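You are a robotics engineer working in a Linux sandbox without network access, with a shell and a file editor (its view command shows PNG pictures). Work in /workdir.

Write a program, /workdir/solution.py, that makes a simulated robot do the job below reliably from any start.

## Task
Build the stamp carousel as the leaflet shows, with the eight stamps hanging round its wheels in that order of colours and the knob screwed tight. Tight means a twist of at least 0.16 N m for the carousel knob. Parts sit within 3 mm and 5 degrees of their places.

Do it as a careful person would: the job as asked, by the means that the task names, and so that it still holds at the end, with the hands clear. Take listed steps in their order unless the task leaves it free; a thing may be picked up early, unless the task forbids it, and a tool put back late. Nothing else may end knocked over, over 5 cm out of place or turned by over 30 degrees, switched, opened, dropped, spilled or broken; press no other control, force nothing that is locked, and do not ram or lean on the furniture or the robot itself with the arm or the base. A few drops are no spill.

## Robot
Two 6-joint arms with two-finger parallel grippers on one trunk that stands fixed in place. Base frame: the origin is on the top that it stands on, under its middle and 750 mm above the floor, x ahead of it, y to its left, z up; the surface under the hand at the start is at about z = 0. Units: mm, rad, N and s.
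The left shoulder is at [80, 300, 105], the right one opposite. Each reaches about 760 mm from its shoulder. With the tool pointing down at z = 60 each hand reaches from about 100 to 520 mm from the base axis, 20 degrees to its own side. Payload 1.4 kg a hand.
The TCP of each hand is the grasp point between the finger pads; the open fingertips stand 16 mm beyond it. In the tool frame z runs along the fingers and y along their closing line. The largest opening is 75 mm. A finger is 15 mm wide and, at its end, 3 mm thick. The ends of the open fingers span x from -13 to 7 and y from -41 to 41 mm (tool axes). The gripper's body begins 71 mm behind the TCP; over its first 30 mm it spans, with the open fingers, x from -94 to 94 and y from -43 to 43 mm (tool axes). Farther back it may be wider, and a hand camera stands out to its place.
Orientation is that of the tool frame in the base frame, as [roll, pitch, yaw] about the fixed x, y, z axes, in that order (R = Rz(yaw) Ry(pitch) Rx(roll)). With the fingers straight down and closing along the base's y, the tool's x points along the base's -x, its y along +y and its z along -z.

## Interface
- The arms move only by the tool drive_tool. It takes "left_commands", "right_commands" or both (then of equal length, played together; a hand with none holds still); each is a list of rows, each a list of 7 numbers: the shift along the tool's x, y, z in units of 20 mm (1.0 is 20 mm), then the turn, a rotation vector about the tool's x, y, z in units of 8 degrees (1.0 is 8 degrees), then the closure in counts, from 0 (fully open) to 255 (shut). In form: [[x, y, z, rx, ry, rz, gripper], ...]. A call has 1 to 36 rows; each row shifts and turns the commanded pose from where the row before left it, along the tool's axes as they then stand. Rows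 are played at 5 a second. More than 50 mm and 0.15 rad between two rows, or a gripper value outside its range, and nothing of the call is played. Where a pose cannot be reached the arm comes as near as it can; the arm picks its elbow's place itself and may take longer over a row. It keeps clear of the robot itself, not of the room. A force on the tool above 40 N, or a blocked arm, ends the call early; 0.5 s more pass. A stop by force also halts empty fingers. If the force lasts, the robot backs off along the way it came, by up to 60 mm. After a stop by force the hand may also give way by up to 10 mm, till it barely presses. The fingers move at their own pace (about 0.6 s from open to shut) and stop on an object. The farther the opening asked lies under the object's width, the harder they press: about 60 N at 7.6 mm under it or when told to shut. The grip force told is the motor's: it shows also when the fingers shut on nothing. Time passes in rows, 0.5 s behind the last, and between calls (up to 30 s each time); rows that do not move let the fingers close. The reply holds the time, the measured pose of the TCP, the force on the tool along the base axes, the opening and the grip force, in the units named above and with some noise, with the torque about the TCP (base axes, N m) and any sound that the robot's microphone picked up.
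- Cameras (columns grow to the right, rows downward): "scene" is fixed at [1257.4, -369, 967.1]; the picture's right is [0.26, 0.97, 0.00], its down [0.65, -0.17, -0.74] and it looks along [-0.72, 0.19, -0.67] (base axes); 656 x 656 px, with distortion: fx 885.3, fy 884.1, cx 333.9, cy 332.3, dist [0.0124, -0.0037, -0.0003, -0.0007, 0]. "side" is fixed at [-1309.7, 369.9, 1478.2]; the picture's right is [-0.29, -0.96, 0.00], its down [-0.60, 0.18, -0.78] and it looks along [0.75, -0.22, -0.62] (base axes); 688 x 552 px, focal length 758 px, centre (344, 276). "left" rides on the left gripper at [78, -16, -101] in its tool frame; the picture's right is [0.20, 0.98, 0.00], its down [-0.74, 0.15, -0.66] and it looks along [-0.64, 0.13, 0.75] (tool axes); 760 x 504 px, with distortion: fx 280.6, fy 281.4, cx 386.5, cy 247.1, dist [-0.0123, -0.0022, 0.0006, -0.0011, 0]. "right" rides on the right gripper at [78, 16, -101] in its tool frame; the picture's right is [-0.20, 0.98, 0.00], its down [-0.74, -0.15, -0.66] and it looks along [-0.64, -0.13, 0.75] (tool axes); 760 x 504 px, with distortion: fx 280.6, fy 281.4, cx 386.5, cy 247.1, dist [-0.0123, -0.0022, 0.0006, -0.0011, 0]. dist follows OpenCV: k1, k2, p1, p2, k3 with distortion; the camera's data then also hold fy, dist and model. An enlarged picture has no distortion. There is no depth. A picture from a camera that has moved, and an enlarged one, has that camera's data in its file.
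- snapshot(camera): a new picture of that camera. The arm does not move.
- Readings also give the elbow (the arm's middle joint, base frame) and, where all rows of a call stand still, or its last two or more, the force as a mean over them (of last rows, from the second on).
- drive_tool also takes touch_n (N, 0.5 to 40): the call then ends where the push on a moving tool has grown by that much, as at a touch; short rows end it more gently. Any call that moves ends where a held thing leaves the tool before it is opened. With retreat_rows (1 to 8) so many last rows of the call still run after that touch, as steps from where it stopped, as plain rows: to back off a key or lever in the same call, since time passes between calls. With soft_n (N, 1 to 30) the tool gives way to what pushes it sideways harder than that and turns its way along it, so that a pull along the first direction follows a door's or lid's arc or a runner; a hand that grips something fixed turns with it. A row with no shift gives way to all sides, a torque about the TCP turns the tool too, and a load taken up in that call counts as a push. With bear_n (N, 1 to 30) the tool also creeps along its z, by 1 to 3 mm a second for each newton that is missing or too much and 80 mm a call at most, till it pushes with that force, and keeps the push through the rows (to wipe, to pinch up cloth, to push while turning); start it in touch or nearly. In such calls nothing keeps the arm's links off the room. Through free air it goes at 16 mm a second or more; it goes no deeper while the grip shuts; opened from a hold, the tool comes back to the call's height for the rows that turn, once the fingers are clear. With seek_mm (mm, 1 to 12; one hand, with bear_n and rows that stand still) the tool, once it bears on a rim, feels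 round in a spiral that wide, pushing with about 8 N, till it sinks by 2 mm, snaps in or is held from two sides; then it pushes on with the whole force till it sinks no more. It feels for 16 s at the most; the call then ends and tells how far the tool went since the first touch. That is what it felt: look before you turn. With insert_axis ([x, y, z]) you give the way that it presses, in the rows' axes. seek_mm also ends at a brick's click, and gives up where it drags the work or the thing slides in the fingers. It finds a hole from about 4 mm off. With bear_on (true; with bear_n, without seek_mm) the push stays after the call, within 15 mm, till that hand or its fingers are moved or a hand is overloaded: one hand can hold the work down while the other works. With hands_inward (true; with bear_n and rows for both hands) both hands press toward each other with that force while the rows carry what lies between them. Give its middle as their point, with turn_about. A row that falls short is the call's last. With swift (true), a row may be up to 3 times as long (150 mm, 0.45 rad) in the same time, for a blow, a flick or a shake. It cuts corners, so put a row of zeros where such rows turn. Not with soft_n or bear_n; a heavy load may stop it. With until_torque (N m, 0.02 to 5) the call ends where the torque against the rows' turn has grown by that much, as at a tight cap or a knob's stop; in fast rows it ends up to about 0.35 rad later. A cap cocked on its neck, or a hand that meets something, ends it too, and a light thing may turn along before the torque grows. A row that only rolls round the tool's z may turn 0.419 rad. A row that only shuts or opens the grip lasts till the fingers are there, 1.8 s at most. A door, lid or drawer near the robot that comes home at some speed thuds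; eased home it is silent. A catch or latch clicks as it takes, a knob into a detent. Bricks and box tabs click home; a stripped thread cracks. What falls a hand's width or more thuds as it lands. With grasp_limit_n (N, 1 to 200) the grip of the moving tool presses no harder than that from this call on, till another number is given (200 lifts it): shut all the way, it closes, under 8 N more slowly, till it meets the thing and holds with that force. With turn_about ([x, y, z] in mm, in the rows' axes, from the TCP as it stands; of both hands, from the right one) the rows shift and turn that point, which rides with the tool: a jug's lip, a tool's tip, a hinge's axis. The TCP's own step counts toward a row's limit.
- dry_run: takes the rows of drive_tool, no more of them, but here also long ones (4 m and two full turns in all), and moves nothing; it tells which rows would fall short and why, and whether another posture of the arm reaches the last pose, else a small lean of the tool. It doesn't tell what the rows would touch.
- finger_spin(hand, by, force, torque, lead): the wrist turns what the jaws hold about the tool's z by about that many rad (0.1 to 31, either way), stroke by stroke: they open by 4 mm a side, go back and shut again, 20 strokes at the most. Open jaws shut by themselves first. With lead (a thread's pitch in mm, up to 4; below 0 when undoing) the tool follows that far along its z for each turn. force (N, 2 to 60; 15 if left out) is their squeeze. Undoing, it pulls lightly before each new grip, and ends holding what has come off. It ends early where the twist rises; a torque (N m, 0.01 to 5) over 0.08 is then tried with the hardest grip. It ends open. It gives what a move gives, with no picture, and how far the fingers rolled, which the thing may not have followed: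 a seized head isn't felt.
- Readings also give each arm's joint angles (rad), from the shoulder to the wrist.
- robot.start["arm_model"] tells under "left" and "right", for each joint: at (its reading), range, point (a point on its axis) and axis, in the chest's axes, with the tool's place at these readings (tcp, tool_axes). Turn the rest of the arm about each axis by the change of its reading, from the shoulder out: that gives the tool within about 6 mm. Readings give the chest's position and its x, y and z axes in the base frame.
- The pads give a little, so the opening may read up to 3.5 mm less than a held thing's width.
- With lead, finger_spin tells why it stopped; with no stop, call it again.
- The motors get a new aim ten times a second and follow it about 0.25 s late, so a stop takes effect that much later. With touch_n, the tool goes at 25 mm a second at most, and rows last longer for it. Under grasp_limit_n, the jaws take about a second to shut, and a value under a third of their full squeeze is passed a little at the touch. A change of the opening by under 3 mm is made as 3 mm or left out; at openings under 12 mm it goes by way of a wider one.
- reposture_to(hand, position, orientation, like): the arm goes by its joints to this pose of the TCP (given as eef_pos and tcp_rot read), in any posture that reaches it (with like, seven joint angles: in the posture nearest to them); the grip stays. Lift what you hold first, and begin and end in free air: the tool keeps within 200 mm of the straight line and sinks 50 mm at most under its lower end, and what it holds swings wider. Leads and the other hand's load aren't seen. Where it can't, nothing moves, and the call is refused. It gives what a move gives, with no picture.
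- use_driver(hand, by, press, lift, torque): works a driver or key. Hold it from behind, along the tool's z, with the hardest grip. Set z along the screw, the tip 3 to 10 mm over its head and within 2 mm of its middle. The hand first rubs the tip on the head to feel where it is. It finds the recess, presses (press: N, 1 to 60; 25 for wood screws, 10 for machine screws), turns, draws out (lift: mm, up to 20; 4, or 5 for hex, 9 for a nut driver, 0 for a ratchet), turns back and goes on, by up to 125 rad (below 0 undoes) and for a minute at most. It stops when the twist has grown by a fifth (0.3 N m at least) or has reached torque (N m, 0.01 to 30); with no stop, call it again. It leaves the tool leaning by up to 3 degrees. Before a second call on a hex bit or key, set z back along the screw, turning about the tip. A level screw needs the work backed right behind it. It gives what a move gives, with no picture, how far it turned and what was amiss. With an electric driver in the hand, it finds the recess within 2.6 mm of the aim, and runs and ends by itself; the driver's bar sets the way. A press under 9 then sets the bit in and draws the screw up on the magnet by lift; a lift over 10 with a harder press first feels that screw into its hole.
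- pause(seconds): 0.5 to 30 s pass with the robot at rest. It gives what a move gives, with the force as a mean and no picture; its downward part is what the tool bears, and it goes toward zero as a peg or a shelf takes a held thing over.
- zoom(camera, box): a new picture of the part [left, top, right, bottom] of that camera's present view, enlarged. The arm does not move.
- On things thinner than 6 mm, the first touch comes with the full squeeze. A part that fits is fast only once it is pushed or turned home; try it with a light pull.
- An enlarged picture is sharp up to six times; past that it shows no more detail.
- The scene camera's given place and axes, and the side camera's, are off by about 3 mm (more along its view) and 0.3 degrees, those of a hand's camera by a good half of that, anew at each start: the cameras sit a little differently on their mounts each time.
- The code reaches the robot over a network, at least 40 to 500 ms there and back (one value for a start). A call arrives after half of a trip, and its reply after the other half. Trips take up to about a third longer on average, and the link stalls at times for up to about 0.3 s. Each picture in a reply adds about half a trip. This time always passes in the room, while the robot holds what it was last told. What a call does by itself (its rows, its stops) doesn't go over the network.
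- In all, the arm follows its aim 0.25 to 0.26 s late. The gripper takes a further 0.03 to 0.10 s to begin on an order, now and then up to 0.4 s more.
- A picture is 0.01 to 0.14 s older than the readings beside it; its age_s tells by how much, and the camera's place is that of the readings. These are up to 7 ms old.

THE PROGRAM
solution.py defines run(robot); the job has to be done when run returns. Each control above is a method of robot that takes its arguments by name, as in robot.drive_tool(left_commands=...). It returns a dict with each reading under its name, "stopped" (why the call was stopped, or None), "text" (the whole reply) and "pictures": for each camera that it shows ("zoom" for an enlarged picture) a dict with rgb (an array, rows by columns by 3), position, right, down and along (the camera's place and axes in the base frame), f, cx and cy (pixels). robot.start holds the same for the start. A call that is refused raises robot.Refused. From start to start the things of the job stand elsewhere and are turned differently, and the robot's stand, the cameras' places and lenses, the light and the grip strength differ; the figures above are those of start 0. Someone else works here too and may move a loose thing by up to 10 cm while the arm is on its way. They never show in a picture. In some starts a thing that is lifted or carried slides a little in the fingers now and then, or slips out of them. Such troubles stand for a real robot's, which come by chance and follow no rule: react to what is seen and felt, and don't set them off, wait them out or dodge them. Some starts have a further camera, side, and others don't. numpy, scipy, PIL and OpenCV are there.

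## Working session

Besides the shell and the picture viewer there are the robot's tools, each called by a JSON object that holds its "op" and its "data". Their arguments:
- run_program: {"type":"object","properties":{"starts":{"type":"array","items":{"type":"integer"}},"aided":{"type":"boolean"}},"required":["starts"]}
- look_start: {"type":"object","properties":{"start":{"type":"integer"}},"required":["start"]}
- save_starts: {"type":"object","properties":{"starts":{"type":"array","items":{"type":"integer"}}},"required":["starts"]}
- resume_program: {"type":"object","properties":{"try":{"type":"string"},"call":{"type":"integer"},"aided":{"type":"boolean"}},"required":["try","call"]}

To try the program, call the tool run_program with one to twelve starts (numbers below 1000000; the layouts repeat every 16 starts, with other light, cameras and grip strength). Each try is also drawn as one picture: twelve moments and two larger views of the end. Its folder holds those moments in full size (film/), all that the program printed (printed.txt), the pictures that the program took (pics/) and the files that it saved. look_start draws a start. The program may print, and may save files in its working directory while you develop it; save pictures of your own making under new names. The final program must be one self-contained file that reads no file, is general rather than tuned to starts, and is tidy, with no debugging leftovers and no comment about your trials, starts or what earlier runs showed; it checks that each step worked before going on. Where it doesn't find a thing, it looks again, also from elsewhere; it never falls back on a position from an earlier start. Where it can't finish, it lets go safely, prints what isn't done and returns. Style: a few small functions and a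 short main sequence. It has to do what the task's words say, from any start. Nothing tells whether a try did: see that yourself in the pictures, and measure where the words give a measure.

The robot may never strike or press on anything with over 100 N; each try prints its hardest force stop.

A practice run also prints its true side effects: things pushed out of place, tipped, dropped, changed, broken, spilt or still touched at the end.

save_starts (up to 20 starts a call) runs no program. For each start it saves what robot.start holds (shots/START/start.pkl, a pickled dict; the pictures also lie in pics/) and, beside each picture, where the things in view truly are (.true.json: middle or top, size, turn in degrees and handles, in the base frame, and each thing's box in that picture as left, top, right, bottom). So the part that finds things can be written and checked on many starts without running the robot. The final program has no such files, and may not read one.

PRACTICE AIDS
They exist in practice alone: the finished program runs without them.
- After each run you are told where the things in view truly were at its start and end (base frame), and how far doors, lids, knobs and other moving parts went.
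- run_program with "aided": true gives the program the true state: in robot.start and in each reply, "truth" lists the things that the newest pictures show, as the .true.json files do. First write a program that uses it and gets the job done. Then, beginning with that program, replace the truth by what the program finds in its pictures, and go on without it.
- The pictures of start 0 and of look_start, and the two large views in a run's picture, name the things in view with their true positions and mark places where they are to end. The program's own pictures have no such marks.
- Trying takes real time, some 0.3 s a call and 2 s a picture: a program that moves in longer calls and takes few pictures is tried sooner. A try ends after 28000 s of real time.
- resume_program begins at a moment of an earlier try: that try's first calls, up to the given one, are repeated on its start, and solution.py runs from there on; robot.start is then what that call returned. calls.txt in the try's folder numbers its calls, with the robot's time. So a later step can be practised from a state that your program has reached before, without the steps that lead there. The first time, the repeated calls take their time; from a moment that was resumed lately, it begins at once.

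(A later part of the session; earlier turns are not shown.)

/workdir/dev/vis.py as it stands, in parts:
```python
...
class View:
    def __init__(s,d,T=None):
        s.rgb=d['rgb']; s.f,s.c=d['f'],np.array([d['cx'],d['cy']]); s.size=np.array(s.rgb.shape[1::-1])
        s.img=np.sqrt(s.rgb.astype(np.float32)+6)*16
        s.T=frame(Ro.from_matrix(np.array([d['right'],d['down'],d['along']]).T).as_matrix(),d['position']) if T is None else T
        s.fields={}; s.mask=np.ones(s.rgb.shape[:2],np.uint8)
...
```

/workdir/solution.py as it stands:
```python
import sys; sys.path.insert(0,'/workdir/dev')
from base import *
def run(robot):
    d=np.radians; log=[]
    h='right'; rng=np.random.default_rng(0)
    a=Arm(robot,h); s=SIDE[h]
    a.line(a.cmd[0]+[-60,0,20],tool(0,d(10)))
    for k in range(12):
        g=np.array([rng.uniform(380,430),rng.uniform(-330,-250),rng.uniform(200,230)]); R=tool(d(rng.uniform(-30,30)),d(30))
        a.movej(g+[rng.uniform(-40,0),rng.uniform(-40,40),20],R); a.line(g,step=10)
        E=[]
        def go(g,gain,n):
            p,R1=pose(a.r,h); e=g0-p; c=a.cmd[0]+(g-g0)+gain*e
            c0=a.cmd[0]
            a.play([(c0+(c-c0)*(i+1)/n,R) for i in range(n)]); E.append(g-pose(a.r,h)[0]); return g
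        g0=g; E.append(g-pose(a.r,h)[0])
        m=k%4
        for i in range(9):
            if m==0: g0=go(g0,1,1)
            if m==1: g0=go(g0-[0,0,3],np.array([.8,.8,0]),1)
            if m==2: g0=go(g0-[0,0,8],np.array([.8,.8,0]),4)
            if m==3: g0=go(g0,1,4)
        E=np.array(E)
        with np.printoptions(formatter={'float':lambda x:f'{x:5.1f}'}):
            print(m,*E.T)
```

```bash
cd /workdir; cat > build.py <<'E'
import glob,sys,re
final='final' in sys.argv
main=[a for a in sys.argv[1:] if a.endswith('.py')]
parts=[open(f).read().rstrip('\n') for f in sorted(glob.glob('/workdir/src/*.py')) if not(final and 'debug' in f)]
parts+=[open(f).read() for f in main]
s='\n\n\n'.join(parts)+'\n'
if final: s=''.join(l for l in s.splitlines(True) if '# DEBUG' not in l)
open('/workdir/solution.py','w').write(s)
print(len(s.splitlines()),'lines')
E
cat > src/10_geometry.py <<'E'
"""Builds the stamp carousel with two arms, guided by their hand cameras.

Lengths are in mm, angles in rad; a pose is a 4 x 4 matrix in the base frame.
"""
from dataclasses import dataclass, field
from itertools import product

import cv2
import numpy as np
from numpy.linalg import inv, norm
from scipy.ndimage import gaussian_filter1d, maximum_filter
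from scipy.optimize import least_squares, linear_sum_assignment

DEG = np.pi / 180
X, Y, Z = np.eye(3)


class Trouble(Exception):
    """A step did not work; it may be tried again."""


# ---------------------------------------------------------------- geometry

def rot(vector):
    return cv2.Rodrigues(np.asarray(vector, float))[0]


def rotvec(matrix):
    return cv2.Rodrigues(np.ascontiguousarray(matrix))[0].ravel()


def unit(v):
    return v / norm(v, axis=-1, keepdims=True)


def frame(R=np.eye(3), p=(0, 0, 0)):
    T = np.eye(4)
    T[:3, :3], T[:3, 3] = R, p
    return T


def apply(T, points):
    return np.asarray(points) @ T[:3, :3].T + T[:3, 3]


def shifted(T, by):
    return frame(T[:3, :3], T[:3, 3] + by)


def twist(x, centre):
    """The motion that turns by x[3:] about centre and shifts by x[:3]."""
    R = rot(x[3:])
    return frame(R, centre + x[:3] - R @ centre)


def between(A, B, t):
    R = rot(t * rotvec(B[:3, :3] @ A[:3, :3].T)) @ A[:3, :3]
    return frame(R, A[:3, 3] + t * (B[:3, 3] - A[:3, 3]))


def bearing(v):
    return np.arctan2(v[1], v[0])


def level(angle):
    return np.array([np.cos(angle), np.sin(angle), 0])


def tool(p, heading, tilt):
    """Tool pose with a level closing line and the fingers tilted from straight down toward heading."""
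    return frame(rot(heading * Z) @ rot((np.pi - tilt) * Y), p)
E
cat > src/20_body.py <<'E'
# ---------------------------------------------------------------- the robot's body

SIDES = {"left": 1, "right": -1}
LOW = np.array([-2.58, -1.536, 0.035, -1.536, -1.536, -2.059])
HIGH = np.array([2.58, 2.059, 3.054, 1.536, 1.536, 2.059])
UPPER_ARM, FOREARM, WRIST_LINK = 264, np.array([245, 0, 60]), 74
WRIST_TO_TCP = np.array([44, 0, 166.3])
FLANGE = rot(np.pi / 2 * Y)


def shoulder_axis(side):
    return np.array([60.0, 300 * side, 105])


def forward(side, q):
    """Tool pose and the places of shoulder, elbow, both wrist joints and the wrist motor."""
    yaw = rot(q[0] * Z)
    pitches = [yaw @ rot(a * Y) for a in np.cumsum(q[1:4]) - [0, np.pi / 2, np.pi / 2]]
    shoulder = shoulder_axis(side) + 20 * yaw[:, 0]
    elbow = shoulder + UPPER_ARM * pitches[0][:, 2]
    wrist = elbow + pitches[1] @ FOREARM
    knuckle = wrist + WRIST_LINK * pitches[2][:, 0]
    R = pitches[2] @ rot(-q[4] * Z) @ rot(q[5] * X) @ FLANGE
    return frame(R, knuckle + R @ WRIST_TO_TCP), [shoulder, elbow, wrist, knuckle, knuckle + 68 * pitches[2][:, 2]]


def inverse(side, T):
    """Joint angles for a tool pose, limits aside; None where the arm is too short."""
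    knuckle = T[:3, 3] - T[:3, :3] @ WRIST_TO_TCP - shoulder_axis(side)
    yaw = bearing(knuckle)
    M = rot(-yaw * Z) @ T[:3, :3] @ FLANGE.T
    pitch = (np.arctan2(-M[2, 0], M[0, 0]) + 2) % (2 * np.pi) - 2
    out = norm(knuckle[:2]) - 20 - WRIST_LINK * np.cos(pitch)
    up = knuckle[2] + WRIST_LINK * np.sin(pitch)
    fore = norm(FOREARM)
    cosine = (out ** 2 + up ** 2 - UPPER_ARM ** 2 - fore ** 2) / (2 * UPPER_ARM * fore)
    if abs(cosine) > 1:
        return None
    bend = np.arccos(cosine)
    shoulder = np.arctan2(out, up) - np.arctan2(fore * np.sin(bend), UPPER_ARM + fore * cosine)
    elbow = bend + np.arctan2(FOREARM[2], FOREARM[0])
    return np.array([yaw, shoulder, elbow, pitch - shoulder - elbow + np.pi / 2,
                     -np.arcsin(np.clip(M[1, 0], -1, 1)), np.arctan2(-M[1, 2], M[1, 1])])


def finger_balls():
    """One finger as balls [x, y, z, radius] in the tool frame, y counted from its pad."""
    rows = [(14, 3.5, -7), (8, 4, -12), (1, 4.5, -19), (-7, 5.5, -26), (-15, 7, -33),
            (-24, 12, -41), (-36, 17, -60), (-50, 23, -94), (-69, 23, -94)]
    return np.array([[x, t / 2, z, t / 2] for z, t, far in rows
                     for x in np.linspace(7 - t / 2, far + t / 2, int((7 - far - t) / max(5, t)) + 2)])


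FINGER = finger_balls()
PALM = np.array([[x, y, -79, 15] for x in (-8, -26, -44, -62, -79) for y in (-28, -10, 10, 28)]
                + [[-44, 0, z, 32] for z in (-110, -140, -170)] + [[-82, 0, -104, 22]])


def hand_balls(side, gap):
    finger = FINGER + [0, gap / 2, 0, 0]
    camera = [[x, -side * (x + 44) / 8, -112, 8] for x in range(-5, 70, 12)] + [[85, -17.5 * side, -109, 18]]
    return np.vstack([finger, finger * [1, -1, 1, 1], PALM, camera])


def link_balls(joints):
    shoulder, elbow, wrist, knuckle, motor = joints
    t = np.linspace(0, 1, 7)[:, None]
    centres = np.vstack([shoulder + t[2:] * (elbow - shoulder), elbow + t[1:] * (wrist - elbow), knuckle, motor])
    return np.c_[centres, [40] * 4 + [50, 50, 45, 42, 40, 38, 40, 40, 48]]


def placed(T, balls):
    return np.c_[apply(T, balls[:, :3]), balls[:, 3]]


def cylinder(T, radius, bottom, top):
    """A cylinder along the z of pose T, as [centre, axis, radius, half length]."""
    return [*apply(T, [0, 0, (bottom + top) / 2]), *T[:3, 2], radius, (top - bottom) / 2]


STANDS = np.array([cylinder(frame(), 47, 0, 55), cylinder(frame(), 38, 55, 115),
                   cylinder(frame(p=(-10, 0, 0)), 32, 115, 900)]
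                  + [cylinder(frame(p=(60, y, 0)), r, 0, top) for y in (300, -300) for r, top in ((40, 60), (52, 140))])


def gaps_to(balls, cylinders):
    """Distance from each ball to each cylinder, negative where they overlap."""
    offset = balls[:, None, :3] - cylinders[:, :3]
    along = (offset * cylinders[:, 3:6]).sum(2)
    radial = np.sqrt(np.maximum((offset ** 2).sum(2) - along ** 2, 0)) - cylinders[:, 6]
    axial = abs(along) - cylinders[:, 7]
    inside = np.minimum(np.maximum(radial, axial), 0)
    return np.hypot(np.maximum(radial, 0), np.maximum(axial, 0)) + inside - balls[:, 3:]
E
cat > dev/sv.py <<'E'
# choose survey postures (left arm; right is mirrored)
import sys,glob
for f in sorted(glob.glob('/workdir/src/[12]*.py')): exec(open(f).read())
np.set_printoptions(precision=2,suppress=True,linewidth=160)
rng=np.random.default_rng(int(sys.argv[1]))
G=np.array([(x,y,30) for x in range(-20,790,30) for y in range(-540,550,30)],float)
G=G[(np.hypot(G[:,0]-60,abs(G[:,1])-300)<690)&(gaps_to(np.c_[G,0*G[:,0]],STANDS).min(1)>10)]
Wt=np.where((G[:,0]<520)|(abs(G[:,1])>120),1,.4)*np.where(abs(G[:,1])<440,1,.6)
def cam(side,T): return T@frame(np.array([[.2*side,.98,0],[-.74,.15*side,-.66],[-.64,.13*side,.75]]).T,[78,-16*side,-101])
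def px(C,P):
    Q=(P-C[:3,3])@C[:3,:3]; return 275*Q[:,:2]/np.maximum(Q[:,2:],1)+[384,248],Q[:,2]
F=np.array([(x,y,0) for x in (270,330,390) for y in (-120,-40,40,120,190)],float)
def cover(side,q):
    T,J=forward(side,q); C=cam(side,T); e=C[:3,3]
    occ=np.vstack([link_balls(J),[[60,y,z,50] for y in(300,-300) for z in (40,100,160,220,280)],[[0,0,z,45 if z<100 else 28] for z in range(20,500,30)],placed(T,hand_balls(side,75))[::2]])
    def vis(P,m):
        U,d=px(C,P); ok=(U[:,0]>m)&(U[:,0]<760-m)&(U[:,1]>m)&(U[:,1]<252-m)&(d>50)
        r=unit(P-e); D=norm(P-e,axis=1); t=r@(occ[:,:3]-e).T
        hid=((((occ[:,:3]-e)**2).sum(1)-t*t<(occ[:,3]+t*.04)**2)&(t>0)&(t<D[:,None])).any(1)
        return ok&~hid,r,D
    ok,r,D=vis(G,28)
    fo=np.all([vis(F+o,20)[0] for o in ([60,0,0],[-60,0,0],[0,60,0],[0,-60,0],[0,0,182],[0,0,0])],0)
    return ok*np.clip((760-D)/300,0,1)*np.clip((-r[:,2]-.35)/.25,0,1)*np.clip((1.0+r[:,2])/.08,.5,1),fo
cands=[]
while len(cands)<3500:
    q=rng.uniform(LOW+.08,HIGH-.08); q[0]=rng.uniform(-2.2,1.5); q[1]=rng.uniform(-1,.5); q[2]=rng.uniform(.7,2.4); q[3]=rng.uniform(.5,1.45)
    T,J=forward(1,q); B=np.vstack([placed(T,hand_balls(1,75)),link_balls(J)[2:]])
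    lo=B[:,2]-B[:,3]
    if lo.min()<240 or ((B[:,0]+B[:,3]>370)&(lo<340)).any() or (B[:,1]-B[:,3]).min()<50 or (B[:,0]-B[:,3]).min()<-190 or (B[:,1]+B[:,3]).max()>620: continue
    if gaps_to(B,STANDS).min()<50: continue
    H=placed(T,hand_balls(1,75)); L=link_balls(J)[:8]
    if (norm(H[:,None,:3]-L[:,:3],axis=2)-H[:,3:]-L[:,3]).min()<35: continue
    a,fa=cover(1,q)
    if a.sum()<60: continue
    b,fb=cover(-1,q*[-1,1,1,1,-1,-1]); cands.append((q,a,b,fa,fb))
def value(S):
    c=np.sort(np.array([x for s in S for x in s[1:3]]+[0*Wt]*2),0)
    f=sum(np.minimum(sum(s[k].astype(int) for s in S),3).mean() for k in (3,4))
    return ((c[-1]+.6*c[-2]+.2*c[-3])*Wt).sum()/Wt.sum()/1.8+.015*f
S=[]
for n in range(6): S.append(max(cands,key=lambda c:value(S+[c])))
for it in range(6): S=S[1:]; S.append(max(cands,key=lambda c:value(S+[c])))
print(value(S))
for s in sorted(S,key=lambda s:s[0][0]): T=forward(1,s[0])[0]; print(list(map(int,np.round(s[0]/DEG))),T[:3,3],cam(1,T)[:3,2],s[3].sum(),s[4].sum())
c=np.sort(np.array([x for s in S for x in s[1:3]]),0)
for x in range(760,-30,-60):
    print(f'{x:4d}',' '.join((lambda k:f'{int(c[-1][k][0]*9.9)}{int(c[-2][k][0]*9.9)}' if k.any() else '  ')((G[:,0]==x)&(G[:,1]==y)) for y in range(540,-10,-30)))
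print(sum(s[3].astype(int) for s in S),sum(s[4].astype(int) for s in S))
E
cd dev; (time python3 sv.py 0 >/tmp/a0 2>&1) 2>&1 | grep real & python3 sv.py 1 > /tmp/a1 2>&1; wait; cat /tmp/a0 /tmp/a1
```

```text
Still running in the background as job /tmp/bash_jobs.1000/9494ec809213 (pid 1919).
```

```bash
kill -- -$(cat /tmp/bash_jobs.1000/9494ec809213/pid); cd /workdir/dev; cat /tmp/a0; cat > /tmp/t.py <<'E'
import sys,glob,time
for f in sorted(glob.glob('/workdir/src/[12]*.py')): exec(open(f).read())
import pickle
sys.path.insert(0,'/workdir/dev'); import kin
q=np.array([.3,.2,1.4,1.0,.3,.5]); T,J=forward(1,q); p,R=kin.fk('left',q); print(T[:3,3]-p,abs(T[:3,:3]-R).max(),inverse(1,T)-q, abs(tool([0,0,0],.3,.4)[:3,:3]-kin.tool(.3,.4)).max())
t=time.time()
for i in range(1000): forward(1,q)
print(time.time()-t); print(len(FINGER),len(hand_balls(1,30)))
rng=np.random.default_rng(0); c=np.zeros(8,int)
for i in range(3000):
    q=rng.uniform(LOW+.08,HIGH-.08); q[0]=rng.uniform(-2.2,1.5); q[1]=rng.uniform(-1,.5); q[2]=rng.uniform(.7,2.4); q[3]=rng.uniform(.5,1.45)
    T,J=forward(1,q); B=np.vstack([placed(T,hand_balls(1,75)),link_balls(J)[2:]])
    lo=B[:,2]-B[:,3]
    H=placed(T,hand_balls(1,75)); L=link_balls(J)[:8]
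    c+=[lo.min()<240 , ((B[:,0]+B[:,3]>370)&(lo<340)).any() , (B[:,1]-B[:,3]).min()<50 , (B[:,0]-B[:,3]).min()<-190 , (B[:,1]+B[:,3]).max()>620,gaps_to(B,STANDS).min()<50,(norm(H[:,None,:3]-L[:,:3],axis=2)-H[:,3:]-L[:,3]).min()<35,0]
print(c)
E
python3 /tmp/t.py
```

```text
[ 1.70530257e-13  0.00000000e+00 -2.84217094e-14] 5.551115123125783e-16 [ 0.00000000e+00  5.55111512e-17  0.00000000e+00 -3.33066907e-16
 -1.11022302e-16  0.00000000e+00] 1.1102230246251565e-16
0.06189584732055664
47 126
[2779  539  892  122  292  673  100    0]
```

```bash
cd /workdir/dev; export OMP_NUM_THREADS=1 OPENBLAS_NUM_THREADS=1; sed -i 's/^while len(cands)<3500:/import time; t0=time.time(); why=np.zeros(3)\nwhile len(cands)<2500 and time.time()-t0<120:/; s/q\[1\]=rng.uniform(-1,.5); q\[2\]=rng.uniform(.7,2.4); q\[3\]=rng.uniform(.5,1.45)/q[1]=rng.uniform(-1,.4); q[2]=rng.uniform(.7,1.8); q[3]=rng.uniform(.9,1.45)/; s/^S=\[\]/S=[]; print(len(cands))/' sv.py; timeout 280 python3 sv.py 0 >/tmp/a0 2>&1 & timeout 280 python3 sv.py 1 > /tmp/a1 2>&1; wait; cat /tmp/a0 /tmp/a1
```

```text
1519
0.6811353563494352
[-29, -6, 76, 81, -4, 11] [316.37 182.05 280.3 ] [ 0.85 -0.4  -0.33] 3 4
[-17, -4, 69, 81, 42, -94] [304.75  78.17 384.61] [ 0.36 -0.14 -0.92] 4 6
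[-10, -3, 77, 80, 50, -93] [321.93  96.44 365.45] [ 0.26 -0.21 -0.94] 3 6
[3, -5, 69, 79, -1, 78] [385.53 360.57 334.56] [ 0.7  -0.55 -0.44] 0 0
[40, -5, 77, 82, 23, -26] [321.38 412.59 287.68] [ 0.59  0.6  -0.53] 0 0
[41, -3, 72, 82, 10, 98] [305.1  531.9  297.06] [ 0.75 -0.37 -0.53] 0 0
 760                                                         
 700 44 44 54 75 75 76 66 66 66 64 64 54 53 43 43 33 33      
 640 66 76 76 76 87 87 88 88 76 76 76 66 66 66 65 55 55 43 44
 580 88 88 88 97 99 99 99 99 99 98 98 98 97 95 84 85 75 75 66
 520 99 99 99 99 99 99 99 99 99 99 99 99 98 95 96 96 97 98 88
 460 99 99 99 99 99 91 99 92 99 99 99 99 99 98 98 98 98 99 99
 400 99 99 99 99 99 99 92 98 94 94 95 95 99 99 98 99 99 99 99
 340 98 99 99 99 97 96 93 95 74 95 95 96 96 98 99 98 99 99 99
 280 90 94 96 96 94 92 93 93 96 95 95 96 97 98 99 98 98 64 40
 220 90 90 94 76 94 90 92 93 94 95 55 66 66 77 77 87 86 74 44
 160 90 00 00 00 00 00 20 30 43 44 55 65 66 76 77 77 87 85 88
 100 00 00 00 00 00 00 00          54 55 65 66 76 77 77 87 88
  40 00 00 00 00 00 00 00          44 54 55 55 66 66 76      
 -20 00 00 00 00 00 00 00 00 00 20 30 43 44 54 55 50 00      
[2 1 0 0 0 3 0 0 0 0 3 1 0 0 0] [0 0 0 2 2 0 0 0 3 3 0 0 1 3 2]
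1416
0.6696965556159478
[-36, -2, 72, 81, -7, -22] [307.95 128.99 281.42] [ 0.93 -0.1  -0.34] 0 0
[-31, -3, 71, 81, -8, -65] [326.01 120.72 299.3 ] [ 0.78  0.39 -0.48] 2 0
[-18, -5, 84, 81, 50, -25] [247.96  91.7  302.78] [ 0.62 -0.54 -0.55] 5 9
[-14, -3, 74, 80, 49, -77] [298.17  81.25 364.62] [ 0.43 -0.25 -0.86] 4 7
[19, -4, 65, 82, 7, -64] [371.98 347.57 342.98] [ 0.42  0.72 -0.55] 0 0
[46, -6, 78, 79, 39, -24] [328.29 410.18 311.65] [ 0.72  0.5  -0.47] 0 0
 760                                                         
 700 44 54 55 55 65 65 65 52 52 53 40 43 43 53 53 54 54      
 640 66 66 66 77 77 77 87 87 74 65 65 65 75 75 75 76 76 77 77
 580 77 87 87 88 88 98 98 98 87 87 88 88 88 88 88 88 88 88 88
 520 97 98 98 99 99 99 99 99 92 99 99 99 99 99 99 99 99 99 99
 460 98 99 99 99 99 99 99 99 99 99 99 99 99 99 99 99 99 99 99
 400 99 99 99 99 99 99 99 99 99 99 99 99 99 99 99 99 99 99 99
 340 99 99 99 99 97 66 95 94 94 95 96 97 98 98 98 98 99 99 99
 280 90 90 98 95 94 96 94 94 95 96 97 97 87 97 98 98 99 99 99
 220 00 00 00 90 91 92 30 44 95 96 97 98 87 97 98 98 98 99 99
 160 00 00 00 00 00 00 00 00 00 50 50 60 70 70 84 98 98 98 99
 100 00 00 00 00 00 00 00          00 60 60 70 70 80 86 87 88
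  40 00 00 00 00 00 00 00          00 00 00 60 70 87 87      
 -20 00 00 00 00 00 00 00 00 00 00 00 00 00 00 60 60 00      
[2 2 1 0 0 2 0 0 0 1 2 0 0 0 1] [0 1 2 2 2 0 0 1 2 2 0 0 0 2 2]
```

```bash
cd /workdir/dev; export OMP_NUM_THREADS=1 OPENBLAS_NUM_THREADS=1; python3 - <<'E'
s=open('sv.py').read()
s=s.replace("if lo.min()<240 or","if lo.min()<140 or ((lo<230)&(B[:,0]+B[:,3]>235)&(B[:,1]-B[:,3]<230)).any() or")
s=s.replace("q[0]=rng.uniform(-2.2,1.5); q[1]=rng.uniform(-1,.4); q[2]=rng.uniform(.7,1.8); q[3]=rng.uniform(.9,1.45)","q[0]=rng.uniform(-2.2,2.2); q[1]=rng.uniform(-.8,.4); q[2]=rng.uniform(1.1,2.3); q[3]=rng.uniform(1.2,1.47)")
s=s.replace("+.015*f","+.0*f").replace("len(cands)<2500","len(cands)<3000")
s=s.replace("for n in range(6): S.append","for n in range(int(sys.argv[2])): S.append")
open('sv.py','w').write(s)
E
timeout 400 python3 sv.py 0 6 >/tmp/a0 2>&1 & timeout 400 python3 sv.py 1 7 > /tmp/a1 2>&1; wait; cat /tmp/a0 /tmp/a1
```

```text
3000
0.8043944134715207
[-71, -31, 107, 80, 16, 95] [124.75 100.92 222.58] [-0.69 -0.54 -0.47] 0 0
[2, -40, 103, 84, -2, 72] [219.79 353.5  264.18] [ 0.71 -0.51 -0.46] 0 0
[5, -31, 104, 83, -11, -49] [233.61 315.24 227.32] [ 0.49  0.75 -0.44] 0 0
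[20, -16, 105, 82, -22, -60] [248.58 394.85 178.83] [-0.02  0.9  -0.43] 0 0
[47, -16, 122, 75, 61, -79] [311.15 323.58 230.97] [ 0.23 -0.25 -0.93] 5 4
[47, -22, 125, 69, 57, -79] [303.81 322.89 227.16] [ 0.29 -0.09 -0.95] 1 1
 760                                                         
 700 54 65 65 76 76 76 76 76 76 76 66 65 55 55 40 40 30      
 640 72 87 88 88 88 98 98 98 88 88 88 88 87 77 66 66 50 40 33
 580 53 54 95 99 99 99 99 99 99 99 99 99 99 88 88 88 77 64 55
 520 53 86 87 88 98 99 99 99 99 99 99 99 99 99 99 99 88 87 77
 460 75 86 99 99 99 99 99 99 99 99 99 99 99 99 99 99 99 98 88
 400 87 98 99 99 99 99 99 99 99 99 99 99 99 99 99 99 99 99 99
 340 99 99 99 99 99 99 99 99 99 90 98 91 99 99 99 99 99 99 99
 280 99 99 99 99 99 99 99 99 90 90 91 91 99 99 99 99 99 99 99
 220 99 99 99 99 99 99 97 99 93 95 96 98 99 94 95 97 99 99 99
 160 99 99 99 99 99 99 91 52 83 94 96 98 99 99 94 95 99 99 99
 100 98 99 99 99 99 99 00          50 70 98 99 99 99 99 99 99
  40 97 98 99 99 90 90 00          94 96 97 99 99 99 99      
 -20 50 60 70 70 80 00 00 00 20 20 93 94 96 97 98 90 90      
[0 1 1 0 0 0 0 1 1 0 0 0 0 1 1] [0 1 1 0 0 1 1 0 0 0 1 0 0 0 0]
3000
0.8282767466994736
[-48, -26, 91, 83, 25, 102] [193.25 102.32 299.62] [-0.54 -0.76 -0.34] 0 0
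[2, -29, 104, 80, 2, 80] [269.16 344.5  233.84] [ 0.54 -0.62 -0.57] 0 0
[4, -32, 112, 77, -14, -49] [240.54 322.02 194.89] [ 0.47  0.77 -0.41] 0 0
[22, -41, 127, 74, 53, -109] [257.35 211.05 255.05] [ 0.11 -0.23 -0.96] 4 4
[40, -1, 91, 84, -1, -36] [268.95 443.38 183.29] [ 0.08  0.71 -0.7 ] 0 0
[42, -28, 104, 83, 14, 96] [214.95 441.9  225.08] [ 0.73 -0.44 -0.52] 0 0
[55, -12, 121, 76, 63, -71] [307.78 361.57 229.04] [ 0.31 -0.21 -0.92] 4 4
 760                                                         
 700 53 63 63 63 63 63 65 65 65 66 65 65 54 54 53 43 20      
 640 85 86 86 85 85 86 87 87 87 87 87 77 77 76 75 64 64 63 22
 580 84 98 99 99 99 99 98 98 98 99 99 98 88 88 87 86 75 76 77
 520 97 97 97 99 99 99 99 99 99 99 99 99 99 99 98 98 97 87 88
 460 99 99 99 99 99 99 99 99 99 99 99 99 99 99 99 99 98 98 99
 400 96 99 99 99 99 99 99 99 99 99 99 99 99 99 99 99 99 99 99
 340 99 99 99 99 99 99 99 99 99 93 94 95 99 98 99 99 99 99 99
 280 90 99 99 99 99 99 99 99 99 99 96 97 86 97 98 99 99 99 99
 220 98 99 99 99 99 99 99 99 99 99 99 97 98 97 98 99 99 99 99
 160 99 99 99 99 99 99 99 96 99 99 99 99 98 97 98 99 99 99 99
 100 98 99 99 99 99 90 90          95 96 99 98 99 99 99 99 99
  40 97 98 99 90 90 00 00          43 54 96 97 98 99 99      
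 -20 90 90 00 00 00 00 00 00 00 21 32 43 95 96 90 90 90      
[0 1 1 0 0 0 1 2 1 0 0 0 1 1 0] [0 1 1 0 0 1 2 1 0 0 1 1 0 0 0]
```

```bash
cd /workdir; df -h . | tail -1; cat > src/30_shapes.py <<'E'
# ---------------------------------------------------------------- the parts

class Shape:
    """A solid of revolution about z, given by its profile [radius, height] from the bottom up."""

    def __init__(self, profile, solids, rings=(), rests=(), slots=0):
        self.profile = np.array(profile, float)
        self.solids = solids        # cylinders (radius, bottom, top) that enclose it
        self.rings = rings          # further circles that show: bores and changes of colour
        self.radius, self.height = self.profile.max(0)
        self.rests = [(0, self.height / 2), *rests]     # (tilt, height of its middle) at rest
        self.slots = slots
        self.sketches = {}

    def hides(self, points, eye):
        """Which points the shape hides from the eye, both in its own frame."""
        far = norm(points, axis=1).max(initial=0) + self.radius
        samples = points[:, None] + unit(eye - points)[:, None] * np.geomspace(0.5, far, 40)[:, None]
        heights = self.profile[:, 1] + 1e-4 * np.arange(len(self.profile))
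        walls = [np.interp(samples[..., 2] + d, heights, self.profile[:, 0], left=0, right=0) for d in (-0.05, 0.05)]
        return (norm(samples[..., :2], axis=2) + 0.06 < np.minimum(*walls)).any(1)

    def contour(self, eye, step, with_slots=True):
        """Points and tangents of the edges seen from the eye."""
        corners = np.vstack([[0, 0], self.profile, [0, self.height]])
        walls, azimuth, distance = np.diff(corners, axis=0), bearing(eye), norm(eye[:2])
        with_slots = with_slots and self.slots
        edges = [self.slotted_rim(step)] if with_slots else []
        for i, (r, h) in enumerate([*self.profile, *self.rings]):
            a = np.linspace(0, 2 * np.pi, int(np.clip(2 * np.pi * r / step, 8, 120)), endpoint=False)
            if i < len(self.profile):
                facing = [dh * (distance * np.cos(a) - r) > dr * (eye[2] - h) for dr, dh in walls[i:i + 2]]
                a = a[facing[0] != facing[1]]
            if with_slots and r == self.radius:
                a = a[(abs(np.sin((a + azimuth) * self.slots / 2)) * 2 * r / self.slots > 11) & (h == 0)]
            c, s = np.cos(a + azimuth), np.sin(a + azimuth)
            edges.append((np.c_[r * c, r * s, h + 0 * a], np.c_[-s, c, 0 * a]))
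        for (r, h), (dr, dh) in zip(corners, walls):
            cosine = (r + dr / dh * (eye[2] - h)) / (distance + 1e-6) if dh > 0 else 2
            if abs(cosine) < 1:
                n = int(np.clip(np.hypot(dr, dh) / step, 1, 60))
                for out in (level(azimuth + np.arccos(cosine)), level(azimuth - np.arccos(cosine))):
                    wall = out * dr + dh * Z
                    edges.append((out * r + h * Z + (np.arange(n)[:, None] + 0.5) / n * wall, np.tile(unit(wall), (n, 1))))
        points, tangents = (np.vstack(e) for e in zip(*edges))
        seen = ~self.hides(points, eye)
        return points[seen], tangents[seen]

    def slotted_rim(self, step):
        R = self.radius
        half = np.r_[R - 18 + 6.5 * np.exp(1j * np.linspace(np.pi, 0.93, 8)), R - 8 + 5.2j,
                     R * np.exp(1j * np.linspace(np.arcsin(10.25 / R), np.pi / self.slots, 14))]
        length = np.r_[0, np.cumsum(abs(np.diff(half)) * np.where(np.arange(len(half) - 1) < 9, 1.8, 1))]
        u = np.arange(0.5, length[-1], max(step, 1.5))
        p = np.interp(u, length, half)
        t = np.interp(u + 0.01, length, half) - p
        turns = np.exp(2j * np.pi * np.arange(self.slots) / self.slots)[:, None]
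        p, t = ((np.r_[w, w.conj()] * turns).ravel() for w in (p, t / abs(t)))
        return np.c_[p.real, p.imag, np.full(len(p), DISC)], np.c_[t.real, t.imag, np.zeros(len(t))]

    def sketch(self, eye):
        """A coarse contour about the shape's middle, kept for each angle of view."""
        polar = round(np.arccos(eye[2] / norm(eye)) / 0.07)
        if polar not in self.sketches:
            middle = self.height / 2 * Z
            points, tangents = self.contour(middle + rot(0.07 * polar * Y) @ (350 * Z), 3 + self.radius / 12, False)
            self.sketches[polar] = points - middle, tangents
        turn = rot(bearing(eye) * Z).T
        return [v @ turn for v in self.sketches[polar]]


def wheel_shape(radius, slots):
    return Shape([(radius, 0), (radius, DISC), (12, DISC), (12, 22)], [(radius, 0, DISC), (12, DISC, 22)],
                 rings=[(12, DISC), (4.3, 22)], slots=slots)


DISC = 4
ROD_TOP = 182
FOOT = Shape([(60, 0), (60, 10), (4, 16), (4, 171), (2.8, 172), (2.8, 180.5), (2, ROD_TOP)],
             [(60, 0, 16), (4, 16, ROD_TOP)], rings=[(4, 16)])
TUBE = Shape([(9, 0), (9, 55)], [(9, 0, 55)], rings=[(4.3, 0), (4.3, 55)], rests=[(90 * DEG, 9)])
LARGE_WHEEL, SMALL_WHEEL = wheel_shape(70, 5), wheel_shape(56, 3)
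STAMP = Shape([(13, 0), (13, 2.2), (15, 2.2), (15, 15.2), (4.5, 19.3), (4.5, 44.7), (12, 51.7), (12, 64), (6.9, 69)],
              [(15, 0, 17), (4.5, 17, 48), (12, 48, 69)], rings=[(4.5, 44.7)], rests=[(93.5 * DEG, 13.8)])
KNOB = Shape([(7.8, 0), (7.8, 8.2), (14, 8.2), (14, 20.3), (8.5, 24)], [(7.8, 0, 8.2), (14, 8.2, 24)],
             rests=[(90 * DEG, 14), (180 * DEG, 12)])


@dataclass(eq=False)
class Part:
    shape: Shape
    pose: np.ndarray
    name: str = ""
    colour: np.ndarray = None
    score: float = 0

    def at(self, height):
        return self.pose[:3, 3] + height * self.pose[:3, 2]

    def middle(self):
        return self.at(self.shape.height / 2)

    def upright(self):
        return self.pose[2, 2] > 0.9

    def cylinders(self):
        return [cylinder(self.pose, *solid) for solid in self.shape.solids]

    def moved(self, motion):
        return Part(self.shape, motion @ self.pose, self.name, self.colour, self.score)
E
cat > src/40_vision.py <<'E'
# ---------------------------------------------------------------- pictures

def camera_pose(picture):
    return frame(rot(rotvec(np.array([picture["right"], picture["down"], picture["along"]]).T)), picture["position"])


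class View:
    """A picture with its camera; what the robot itself hides is masked."""

    def __init__(self, picture, pose, robot_balls):
        self.rgb, self.pose = picture["rgb"], pose
        self.f, self.centre = picture["f"], np.array([picture["cx"], picture["cy"]])
        self.size = np.array(self.rgb.shape[1::-1])
        self.image = np.sqrt(self.rgb.astype(np.float32) + 6) * 16
        self.fields = {}
        self.mask = np.ones(self.rgb.shape[:2], np.uint8)
        circle = np.array([level(a) for a in np.arange(12) * np.pi / 6])
        for *centre, radius in robot_balls:
            ray = unit(centre - self.eye())
            across = unit(np.cross(ray, pose[:3, 1] + 0.01))
            rim = centre + (radius + 0.7) * circle @ [across, np.cross(ray, across), ray]
            if self.depth(rim).min() > 15:
                cv2.fillConvexPoly(self.mask, self.px(rim).astype(np.int32), 0)

    def eye(self):
        return self.pose[:3, 3]

    def depth(self, points):
        return (points - self.eye()) @ self.pose[:3, 2]

    def px(self, points):
        local = (np.asarray(points, float) - self.eye()) @ self.pose[:3, :3]
        return self.f * local[..., :2] / np.maximum(local[..., 2:], 1) + self.centre

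    def sees(self, points):
        u = self.px(points)
        inside = ((u > 3) & (u < self.size - 4)).all(-1)
        u = np.where(inside[..., None], u, 0).astype(int)
        return inside & (self.mask[u[..., 1], u[..., 0]] > 0)

    def normals(self, points, tangents):
        t = unit(self.px(points + 0.01 * tangents) - self.px(points) + 1e-12)
        return np.c_[t[:, 1], -t[:, 0]]

    def field(self, blur):
        """The edges as complex numbers: strength up to 1, and twice their normal's angle."""
        if blur not in self.fields:
            smooth = cv2.GaussianBlur(self.image, (0, 0), 1.0)
            gx, gy = cv2.Sobel(smooth, -1, 1, 0) / 8, cv2.Sobel(smooth, -1, 0, 1) / 8
            xx, yy, xy = ((a * b).sum(2) for a, b in ((gx, gx), (gy, gy), (gx, gy)))
            z = np.dstack([xx - yy, 2 * xy]) * (self.mask / (xx + yy + 20))[..., None]
            z = cv2.GaussianBlur(z, (0, 0), blur) * max(1, blur / 1.5)
            z[[0, -1]] = z[:, [0, -1]] = 0
            self.fields[blur] = (z[..., 0] + 1j * z[..., 1]).astype(np.complex64).ravel()
        return self.fields[blur]

    def scores(self, points, tangents, shifts, blur):
        """How well a contour fits the edges, for each of many small shifts (of all its points, or of each)."""
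        n = self.normals(points, tangents)
        K = (np.array([[self.f, 0, self.centre[0] + 0.5], [0, self.f, self.centre[1] + 0.5], [0, 0, 1]])
             @ self.pose[:3, :3].T).astype(np.float32)
        here, there = (points - self.eye()).astype(np.float32) @ K.T, shifts.astype(np.float32) @ K.T
        x, y, depth = (here[:, i] + there[..., i] for i in range(3))
        x, y = (np.clip(u / np.maximum(depth, 1), 0, size - 1).astype(np.int32) for u, size in zip((x, y), self.size))
        wanted = ((n[:, 0] - 1j * n[:, 1]) ** 2).astype(np.complex64)
        return (self.field(blur).take(y * int(self.size[0]) + x) @ wanted).real / len(n)

    def outline(self, parts, in_front=(), step_px=4):
        """The parts' edges that neither they, the things in front nor the robot hide."""
        edges = []
        for part in parts:
            eye = apply(inv(part.pose), self.eye())
            points, tangents = part.shape.contour(eye, step_px * norm(eye) / self.f)
            points, tangents = apply(part.pose, points), tangents @ part.pose[:3, :3].T
            seen = self.sees(points)
            for other in [*parts, *in_front]:
                if other is not part and seen.any():
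                    seen[seen] = ~self.hidden(points[seen], other)
            edges.append((points[seen], tangents[seen]))
        return [np.vstack(e) for e in zip(*edges)]

    def hidden(self, points, part):
        """Which points lie behind the part's cylinders."""
        local, eye = apply(inv(part.pose), points), apply(inv(part.pose), self.eye())
        ray = eye - local
        nearest = -(local[:, :2] * ray[:, :2]).sum(1) / (ray[:, :2] ** 2).sum(1)
        behind = np.zeros(len(points), bool)
        for radius, *ends in part.shape.solids:
            enter, leave = np.sort([(h - local[:, 2]) / (ray[:, 2] + 1e-9) for h in ends], axis=0).clip(0.004, 1)
            t = nearest.clip(enter, leave)[:, None]
            behind |= (leave > enter) & (norm((local + t * ray)[:, :2], axis=1) < radius)
        return behind

    def edges(self, pixels, normals, reach):
        """For each pixel, the way along its normal to the likeliest edge, and that edge's weight."""
        way = np.arange(-reach - 3, reach + 3.01, 0.5)
        rows = []
        for aside in (-1.5, 0, 1.5):
            u = (pixels + aside * normals[:, ::-1] * [-1, 1])[:, None] + normals[:, None] * way[:, None]
            rows.append(cv2.remap(self.image, u.astype(np.float32), None, cv2.INTER_LINEAR, borderMode=cv2.BORDER_REPLICATE))
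        slope = 2 * norm(gaussian_filter1d(sum(rows) / 3, 1.6, axis=1, order=1), axis=2)
        askew = norm(gaussian_filter1d(rows[2] - rows[0], 1.6, axis=1), axis=2)[:, 6:-6] / 2
        a, b, c, way = slope[:, 5:-7], slope[:, 6:-6], slope[:, 7:-5], way[6:-6]
        merit = np.sqrt(b) * np.exp(-0.7 * (way / reach) ** 2) * ((b >= a) & (b >= c) & (b > 1.5) & (b > askew))
        best = np.arange(len(pixels)), merit.argmax(1)
        a, b, c = a[best], b[best], c[best]
        return way[best[1]] + 0.25 * (a - c) / np.minimum(a - 2 * b + c, -1e-6), (merit[best] > 0) * b ** 2 / (b ** 2 + 16)

    def colour(self, point, radius):
        x, y = self.px(point).clip(0, self.size - 1).astype(int)
        r = max(1, int(radius * self.f / max(self.depth(point), 30)))
        return np.median(self.rgb[max(y - r, 0):y + r + 1, max(x - r, 0):x + r + 1].reshape(-1, 3), axis=0)


def nudges(edges, centre, sigma, draws):
    """Random twists about centre, and how each shifts the points."""
    x = np.random.default_rng(0).uniform(-2, 2, (draws, 6)) * sigma
    x[0] = 0
    return x, x[:, None, :3] + np.cross(x[:, None, 3:], edges - centre)


def search(view, parts, centre, sigma, in_front=()):
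    """The rough motion, within twice sigma, that lays the parts' outline on the picture's edges."""
    motion, sigma = np.eye(4), np.array(sigma, float)
    for blur, width in ((5, 1), (3, 0.35), (1.5, 0.12)):
        points, tangents = view.outline([p.moved(motion) for p in parts], in_front, 7)
        if len(points) < 10:
            break
        x, shifts = nudges(points, centre, sigma * width, 2500)
        scores = view.scores(points, tangents, shifts, blur) - 0.002 * ((x / (sigma + 1e-9)) ** 2).sum(1)
        motion = twist(x[scores.argmax()], centre) @ motion
        centre = centre + x[scores.argmax(), :3]
    return motion


def align(views, parts, centre, sigma, in_front=(), start=np.eye(4), reaches=(6, 4, 3, 2)):
    """The motion that fits the parts' outline to the edges, the share of it that fits, and its information."""
    x = np.r_[apply(start, centre) - centre, rotvec(start[:3, :3])]
    prior = np.diag(1 / np.array(sigma, float) ** 2)
    for reach in reaches:
        now, rows = [p.moved(twist(x, centre)) for p in parts], []
        for view in views:
            points, tangents = view.outline(now, in_front)
            if len(points):
                pixels, normals = view.px(points), view.normals(points, tangents)
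                G = np.stack([((view.px(points + 0.01 * e) - pixels) * normals).sum(1) * 100 for e in (X, Y, Z)], 1)
                rows.append(np.c_[G, np.cross(points - centre - x[:3], G), *view.edges(pixels, normals, reach)])
        if sum(map(len, rows)) < 12:
            return start, 0, prior
        rows = np.vstack(rows)
        J, way, weight, step = rows[:, :6], rows[:, 6], rows[:, 7], np.zeros(6)
        for scale in reach / np.array([2, 3, 4, 4]):
            w = weight / (1 + ((way - J @ step) / scale) ** 2) ** 2
            information = J.T @ (J * w[:, None])
            step = np.linalg.solve(information + prior, J.T @ (w * way) - prior @ x)
        x = x + step
    return twist(x, centre), np.mean((abs(way - J @ step) < 1.2) & (weight > 0.2)), information
E
cat > src/50_arm.py <<'E'
# ---------------------------------------------------------------- moving an arm

OPEN = 75


class Arm:
    """One arm. Its poses are true ones: the readings corrected by joint offsets and a shift of the base."""

    def __init__(self, robot, name):
        self.robot, self.name, self.side = robot, name, SIDES[name]
        self.offsets, self.shift = np.zeros(6), np.zeros(3)
        self.lens = robot.start["pictures"][name]
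        self.read(robot.start)
        self.told_mount = self.mount = inv(forward(self.side, self.q)[0]) @ camera_pose(self.lens)
        self.aim, self.goal, self.opening = self.q, self.pose(), OPEN
        self.held = None        # the part in the fingers, with its pose in the tool frame

    def read(self, reply):
        roll, pitch, yaw = reply[self.name + "_tcp_rot"]
        self.q = inverse(self.side, frame(rot(yaw * Z) @ rot(pitch * Y) @ rot(roll * X), reply[self.name + "_eef_pos"]))
        self.gap, self.reply = reply[self.name + "_finger_gap"], reply

    def pose(self, q=None):
        return shifted(forward(self.side, (self.q if q is None else q) + self.offsets)[0], self.shift)

    def joints(self, pose, margin=0.0):
        """The joint readings for a pose, or None where it is out of reach."""
        q = inverse(self.side, shifted(pose, -self.shift))
        if q is not None and (q - self.offsets > LOW + margin).all() and (q - self.offsets < HIGH - margin).all():
            return q - self.offsets

    def balls(self, q, gap):
        """The hand's balls, fingers first, then the links'."""
        T, joints = forward(self.side, q + self.offsets)
        return np.vstack([placed(T, hand_balls(self.side, gap)), link_balls(joints)]) + [*self.shift, 0]

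    def play(self, path, **options):
        """Sends the commanded joints along the path; tells whether the arm went all the way."""
        poses = [forward(self.side, q)[0] for q in [self.aim, *path]]
        steps = [inv(a) @ b for a, b in zip(poses, poses[1:])]
        closure = 255 * (1 - self.opening / OPEN)
        rows = [[*(s[:3, 3] / 20).tolist(), *(rotvec(s[:3, :3]) / (8 * DEG)).tolist(), float(closure)] for s in steps]
        for i in range(0, len(rows), 36):
            self.read(self.robot.drive_tool(**{self.name + "_commands": rows[i:i + 36]}, **options))
            self.aim = path[min(i + 36, len(path)) - 1]
            if self.reply["stopped"] or abs(self.aim - self.q).max() > 0.1:
                debug("stopped", self.name, self.reply["stopped"], (self.aim - self.q) / DEG)  # DEBUG
                self.aim, self.goal = self.q, self.pose()
                return False
        return True

    def swing(self, *stops):
        """Moves by the joints through the given postures."""
        path = []
        for a, b in zip([self.aim, *stops], stops):
            poses = [self.pose(q) for q in np.linspace(a, b, 9)]
            steps = [inv(s) @ t for s, t in zip(poses, poses[1:])]
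            rows = 8 * max(max(norm(s[:3, 3]) / 28, norm(rotvec(s[:3, :3])) / 0.12) for s in steps)
            path += list(np.linspace(a, b, int(rows) + 2)[1:])
        self.goal = self.pose(stops[-1])
        return self.play([*path[:-1], (path[-1] + path[-2]) / 2 if len(path) > 1 else path[0], path[-1]])

    def glide(self, goal, gain=(0, 0, 0), step=10, **options):
        """Moves straight to the goal, making up for that share of the way by which the arm missed the last one."""
        start = self.pose(self.aim)
        lead = start[:3, 3] - self.goal[:3, 3] + np.multiply(gain, self.goal[:3, 3] - self.pose()[:3, 3])
        end = shifted(goal, lead.clip(-14, 14))
        n = int(max(norm(end[:3, 3] - start[:3, 3]) / step, norm(rotvec((inv(start) @ end)[:3, :3])) / 0.11)) + 1
        path = [self.joints(between(start, end, t), -0.04) for t in np.arange(1, n + 1) / n]
        if any(q is None for q in path):
            raise Trouble("a straight move is out of reach")
        self.goal = goal
        return self.play(path, **options)

    def grip(self, opening, force=None):
        self.opening = opening
        self.play([self.aim], **({"grasp_limit_n": force} if force else {}))

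    def zoom(self, box):
        reply = self.robot.zoom(camera=self.name, box=[float(v) for v in box])
        self.read(reply)
        return reply["pictures"]["zoom"]

    def view(self, picture, others=()):
        q = inverse(self.side, camera_pose(picture) @ inv(self.told_mount))
        balls = [self.balls(q, self.gap), *(arm.balls(arm.q, arm.gap) for arm in others)]
        view = View(picture, self.pose(q) @ self.mount, np.vstack(balls))
        view.q = q
        return view

    def look(self, points=None, others=()):
        """A view enlarged to hold the points, or the whole picture."""
        size = np.array(self.lens["rgb"].shape[1::-1], float)
        low, high = np.zeros(2), size
        if points is not None:
            local = apply(inv(self.pose() @ self.mount), points)
            u = (self.lens["f"] * local[:, :2] / np.maximum(local[:, 2:], 10) + [self.lens["cx"], self.lens["cy"]]).clip(0, size)
            span = size * np.clip((np.ptp(u, axis=0) / size).max(), 1 / 5, 1)
            low = ((u.min(0) + u.max(0) - span) / 2).clip(0, size - span)
            high = low + span
        return self.view(self.zoom([*low, *high]), others)

    def panorama(self, others=()):
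        """The half of the picture that the hand leaves free, enlarged twice."""
        height, width = self.lens["rgb"].shape[:2]
        first, second = (self.zoom([x, 0, x + width / 2, height / 2]) for x in (0, width / 2))
        debug("tiles", first["rgb"].shape, first["f"], first["cx"], first["cy"], second["cx"], second["cy"], quiet=True)  # DEBUG
        return self.view({**first, "rgb": np.hstack([first["rgb"], second["rgb"]])}, others)
E
cat > src/05_debug.py <<'E'
E
rm src/05_debug.py; cat > src/99_debug.py <<'E'
import pickle, time, os
np.set_printoptions(precision=2, suppress=True, linewidth=170)
_LOG = []


def debug(*a, quiet=False):
    with open("debug.txt", "a") as f:
        print(*[round(float(x), 2) if isinstance(x, (float, np.floating)) else x for x in a], file=f)


def draw(view, parts, name=None, in_front=(), im=None, col=(255, 0, 255)):
    if im is None:
        im = view.rgb[..., ::-1].copy()
        im[view.mask == 0] = im[view.mask == 0] * 0.8 + [40, 0, 0]
    if parts:
        for u in view.px(view.outline(parts, in_front)[0]):
            cv2.circle(im, tuple(int(x * 16) for x in u), 12, col, -1, cv2.LINE_AA, 4)
    if name:
        os.makedirs("dbg", exist_ok=True)
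        _LOG.append(name)
        cv2.imwrite(f"dbg/{len(_LOG):03d}_{name.replace(' ', '_')}.jpg", im)
    return im
E
cat > dev/collect.py <<'E'
SURVEY = np.array([[-71,-31,107,80,16,95],[2,-35,103,82,0,76],[5,-31,106,81,-12,-49],[30,-10,100,83,-12,-50],[52,-14,121,76,62,-74],[22,-41,127,74,53,-109]])*DEG
HOME=np.array([-35,-25,95,82,0,0])*DEG
def mirrored(q,side): return q*[side,1,1,1,side,side]
def run(robot):
    arms=[Arm(robot,n) for n in SIDES]; log=[]
    foot=np.array([t['centre'] for t in robot.start['truth'] if t['name']=='carousel foot'][0])*[1,1,0]
    def keep(a,tag,pic): log.append(dict(tag=tag,arm=a.name,pic={**pic,'rgb':cv2.imencode('.png',pic['rgb'])[1]},qs=[b.q for b in arms]))
    for a in arms:
        h=mirrored(HOME,a.side); a.swing(np.r_[a.q[0],h[1:]],h)
    for a in arms:
        h=mirrored(HOME,a.side)
        keep(a,'home',a.zoom([0,0,760,504]))
        b=bearing(foot-shoulder_axis(a.side))
        for d,back,z in ((-45,100,245),(0,100,245),(45,100,245),(0,160,270)):
            for tilt in range(22,60,2):
                q=a.joints(tool(foot-back*level(b+d*DEG)+z*Z,b+d*DEG,tilt*DEG),0.03)
                if q is not None: break
            a.swing(q); keep(a,'cal',a.zoom([130,0,630,331])); debug(a.name,d,tilt)
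        a.swing(h)
        for i,q in enumerate(SURVEY):
            q=mirrored(q,a.side)
            if i<2: a.swing(np.r_[h[0],q[1]*.8,h[2:4],q[4:]],q)
            else: a.swing(q)
            first,second=(a.zoom([x,0,x+380,252]) for x in (0,380))
            debug(first['rgb'].shape,first['f'],first['cx'],first['cy'],second['cx'],second['cy'],np.array(first['position'])-second['position'])
            keep(a,'survey',{**first,'rgb':np.hstack([first['rgb'],second['rgb']])})
        a.swing(h)
    st={k:v for k,v in robot.start.items() if k!='pictures'}; st['pictures']={k:robot.start['pictures'][k] for k in SIDES}
    pickle.dump((st,log),open('log.pkl','wb'))
E
python3 build.py dev/collect.py
```

```text
/dev/vda        252G  2.0G   80G   3% /
603 lines
```

{"op": "run_program", "data": {"starts": [0], "aided": true}}

```text
start 0: the program crashed; ended at 7 s after 3 calls; force stops 0; side effects: none; picture: runs/010_start0/film.png
truly, at the start (base frame, mm): carousel foot middle [353.0, -38.0, 91.0], turned -147.0 degrees; spacer tube middle [177.0, -24.0, 36.0], turned -154.0 degrees; large stamp wheel middle [253.0, 201.0, 19.0], turned -135.0 degrees; urgent stamp middle [462.0, -249.0, 43.0], turned -43.0 degrees; shipped stamp middle [136.0, 45.0, 43.0], turned 147.0 degrees; checked stamp middle [466.0, -341.0, 43.0], turned -43.0 degrees; draft stamp middle [178.0, 85.0, 43.0], turned 43.0 degrees; void stamp middle [51.0, -68.0, 14.0], turned -56.0 degrees; spacer tube middle [636.0, -227.0, 36.0], turned 31.0 degrees; small stamp wheel middle [571.0, -123.0, 19.0], turned 132.0 degrees; filed stamp middle [141.0, -47.0, 43.0], turned -38.0 degrees; received stamp middle [418.0, -297.0, 43.0], turned -43.0 degrees; export stamp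 middle [510.0, -293.0, 43.0], turned -43.0 degrees; carousel knob middle [620.0, -268.0, 20.0], turned 60.0 degrees; tape roll middle [403.0, 382.0, 24.0], turned -135.0 degrees; right stamp board middle [541.0, -260.0, 12.0], turned -43.0 degrees
truly, at the end (base frame, mm): carousel foot middle [353.0, -38.0, 91.0], turned -147.0 degrees; spacer tube middle [177.0, -24.0, 36.0], turned -154.0 degrees; large stamp wheel middle [253.0, 201.0, 19.0], turned -135.0 degrees; urgent stamp middle [462.0, -249.0, 43.0], turned -43.0 degrees; shipped stamp middle [136.0, 45.0, 43.0], turned 147.0 degrees; checked stamp middle [466.0, -341.0, 43.0], turned -43.0 degrees; draft stamp middle [178.0, 85.0, 43.0], turned 43.0 degrees; void stamp middle [51.0, -68.0, 14.0], turned -56.0 degrees; spacer tube middle [636.0, -227.0, 36.0], turned 31.0 degrees; small stamp wheel middle [571.0, -123.0, 19.0], turned 132.0 degrees; filed stamp middle [141.0, -47.0, 43.0], turned -38.0 degrees; received stamp middle [418.0, -297.0, 43.0], turned -43.0 degrees; export stamp middle [510.0, -293.0, 43.0], turned -43.0 degrees; carousel knob middle [620.0, -268.0, 20.0], turned 60.0 degrees; left stamp board middle [205.0, 99.0, 12.0], turned -45.0 degrees; tape roll middle [403.0, 382.0, 24.0], turned -135.0 degrees
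Traceback (most recent call last):
  File "solution.py", line 585, in run
    keep(a,'home',a.zoom([0,0,760,504]))
                  ~~~~~~^^^^^^^^^^^^^^^
  File "solution.py", line 520, in zoom
    self.read(reply)
    ~~~~~~~~~^^^^^^^
  File "solution.py", line 458, in read
    roll, pitch, yaw = reply[self.name + "_tcp_rot"]
                       ~~~~~^^^^^^^^^^^^^^^^^^^^^^^^
KeyError: 'left_tcp_rot'
```

```bash
cd /workdir; d=$(ls -d runs/* | tail -1); cat $d/debug.txt; du -sh $d
```

```text
6.0M	runs/010_start0cat: runs/010_start0/debug.txt: No such file or directory
```

```bash
cd /workdir; python3 - <<'E'
s=open('src/50_arm.py').read()
s=s.replace('''        reply = self.robot.zoom(camera=self.name, box=[float(v) for v in box])
        self.read(reply)
        return reply["pictures"]["zoom"]
''','''        picture = self.robot.zoom(camera=self.name, box=[float(v) for v in box])["pictures"]["zoom"]
        self.q = inverse(self.side, camera_pose(picture) @ inv(self.told_mount))
        return picture
''')
s=s.replace('''        q = inverse(self.side, camera_pose(picture) @ inv(self.told_mount))
        balls = [self.balls(q, self.gap), *(arm.balls(arm.q, arm.gap) for arm in others)]
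        view = View(picture, self.pose(q) @ self.mount, np.vstack(balls))
        view.q = q
        return view
''','''        return View(picture, self.pose() @ self.mount, np.vstack([arm.balls(arm.q, arm.gap) for arm in (self, *others)]))
''')
open('src/50_arm.py','w').write(s)
E
python3 build.py dev/collect.py; wc -l src/*
```

```text
599 lines
   71 src/10_geometry.py
   93 src/20_body.py
  110 src/30_shapes.py
  157 src/40_vision.py
  104 src/50_arm.py
   22 src/99_debug.py
  557 total
```

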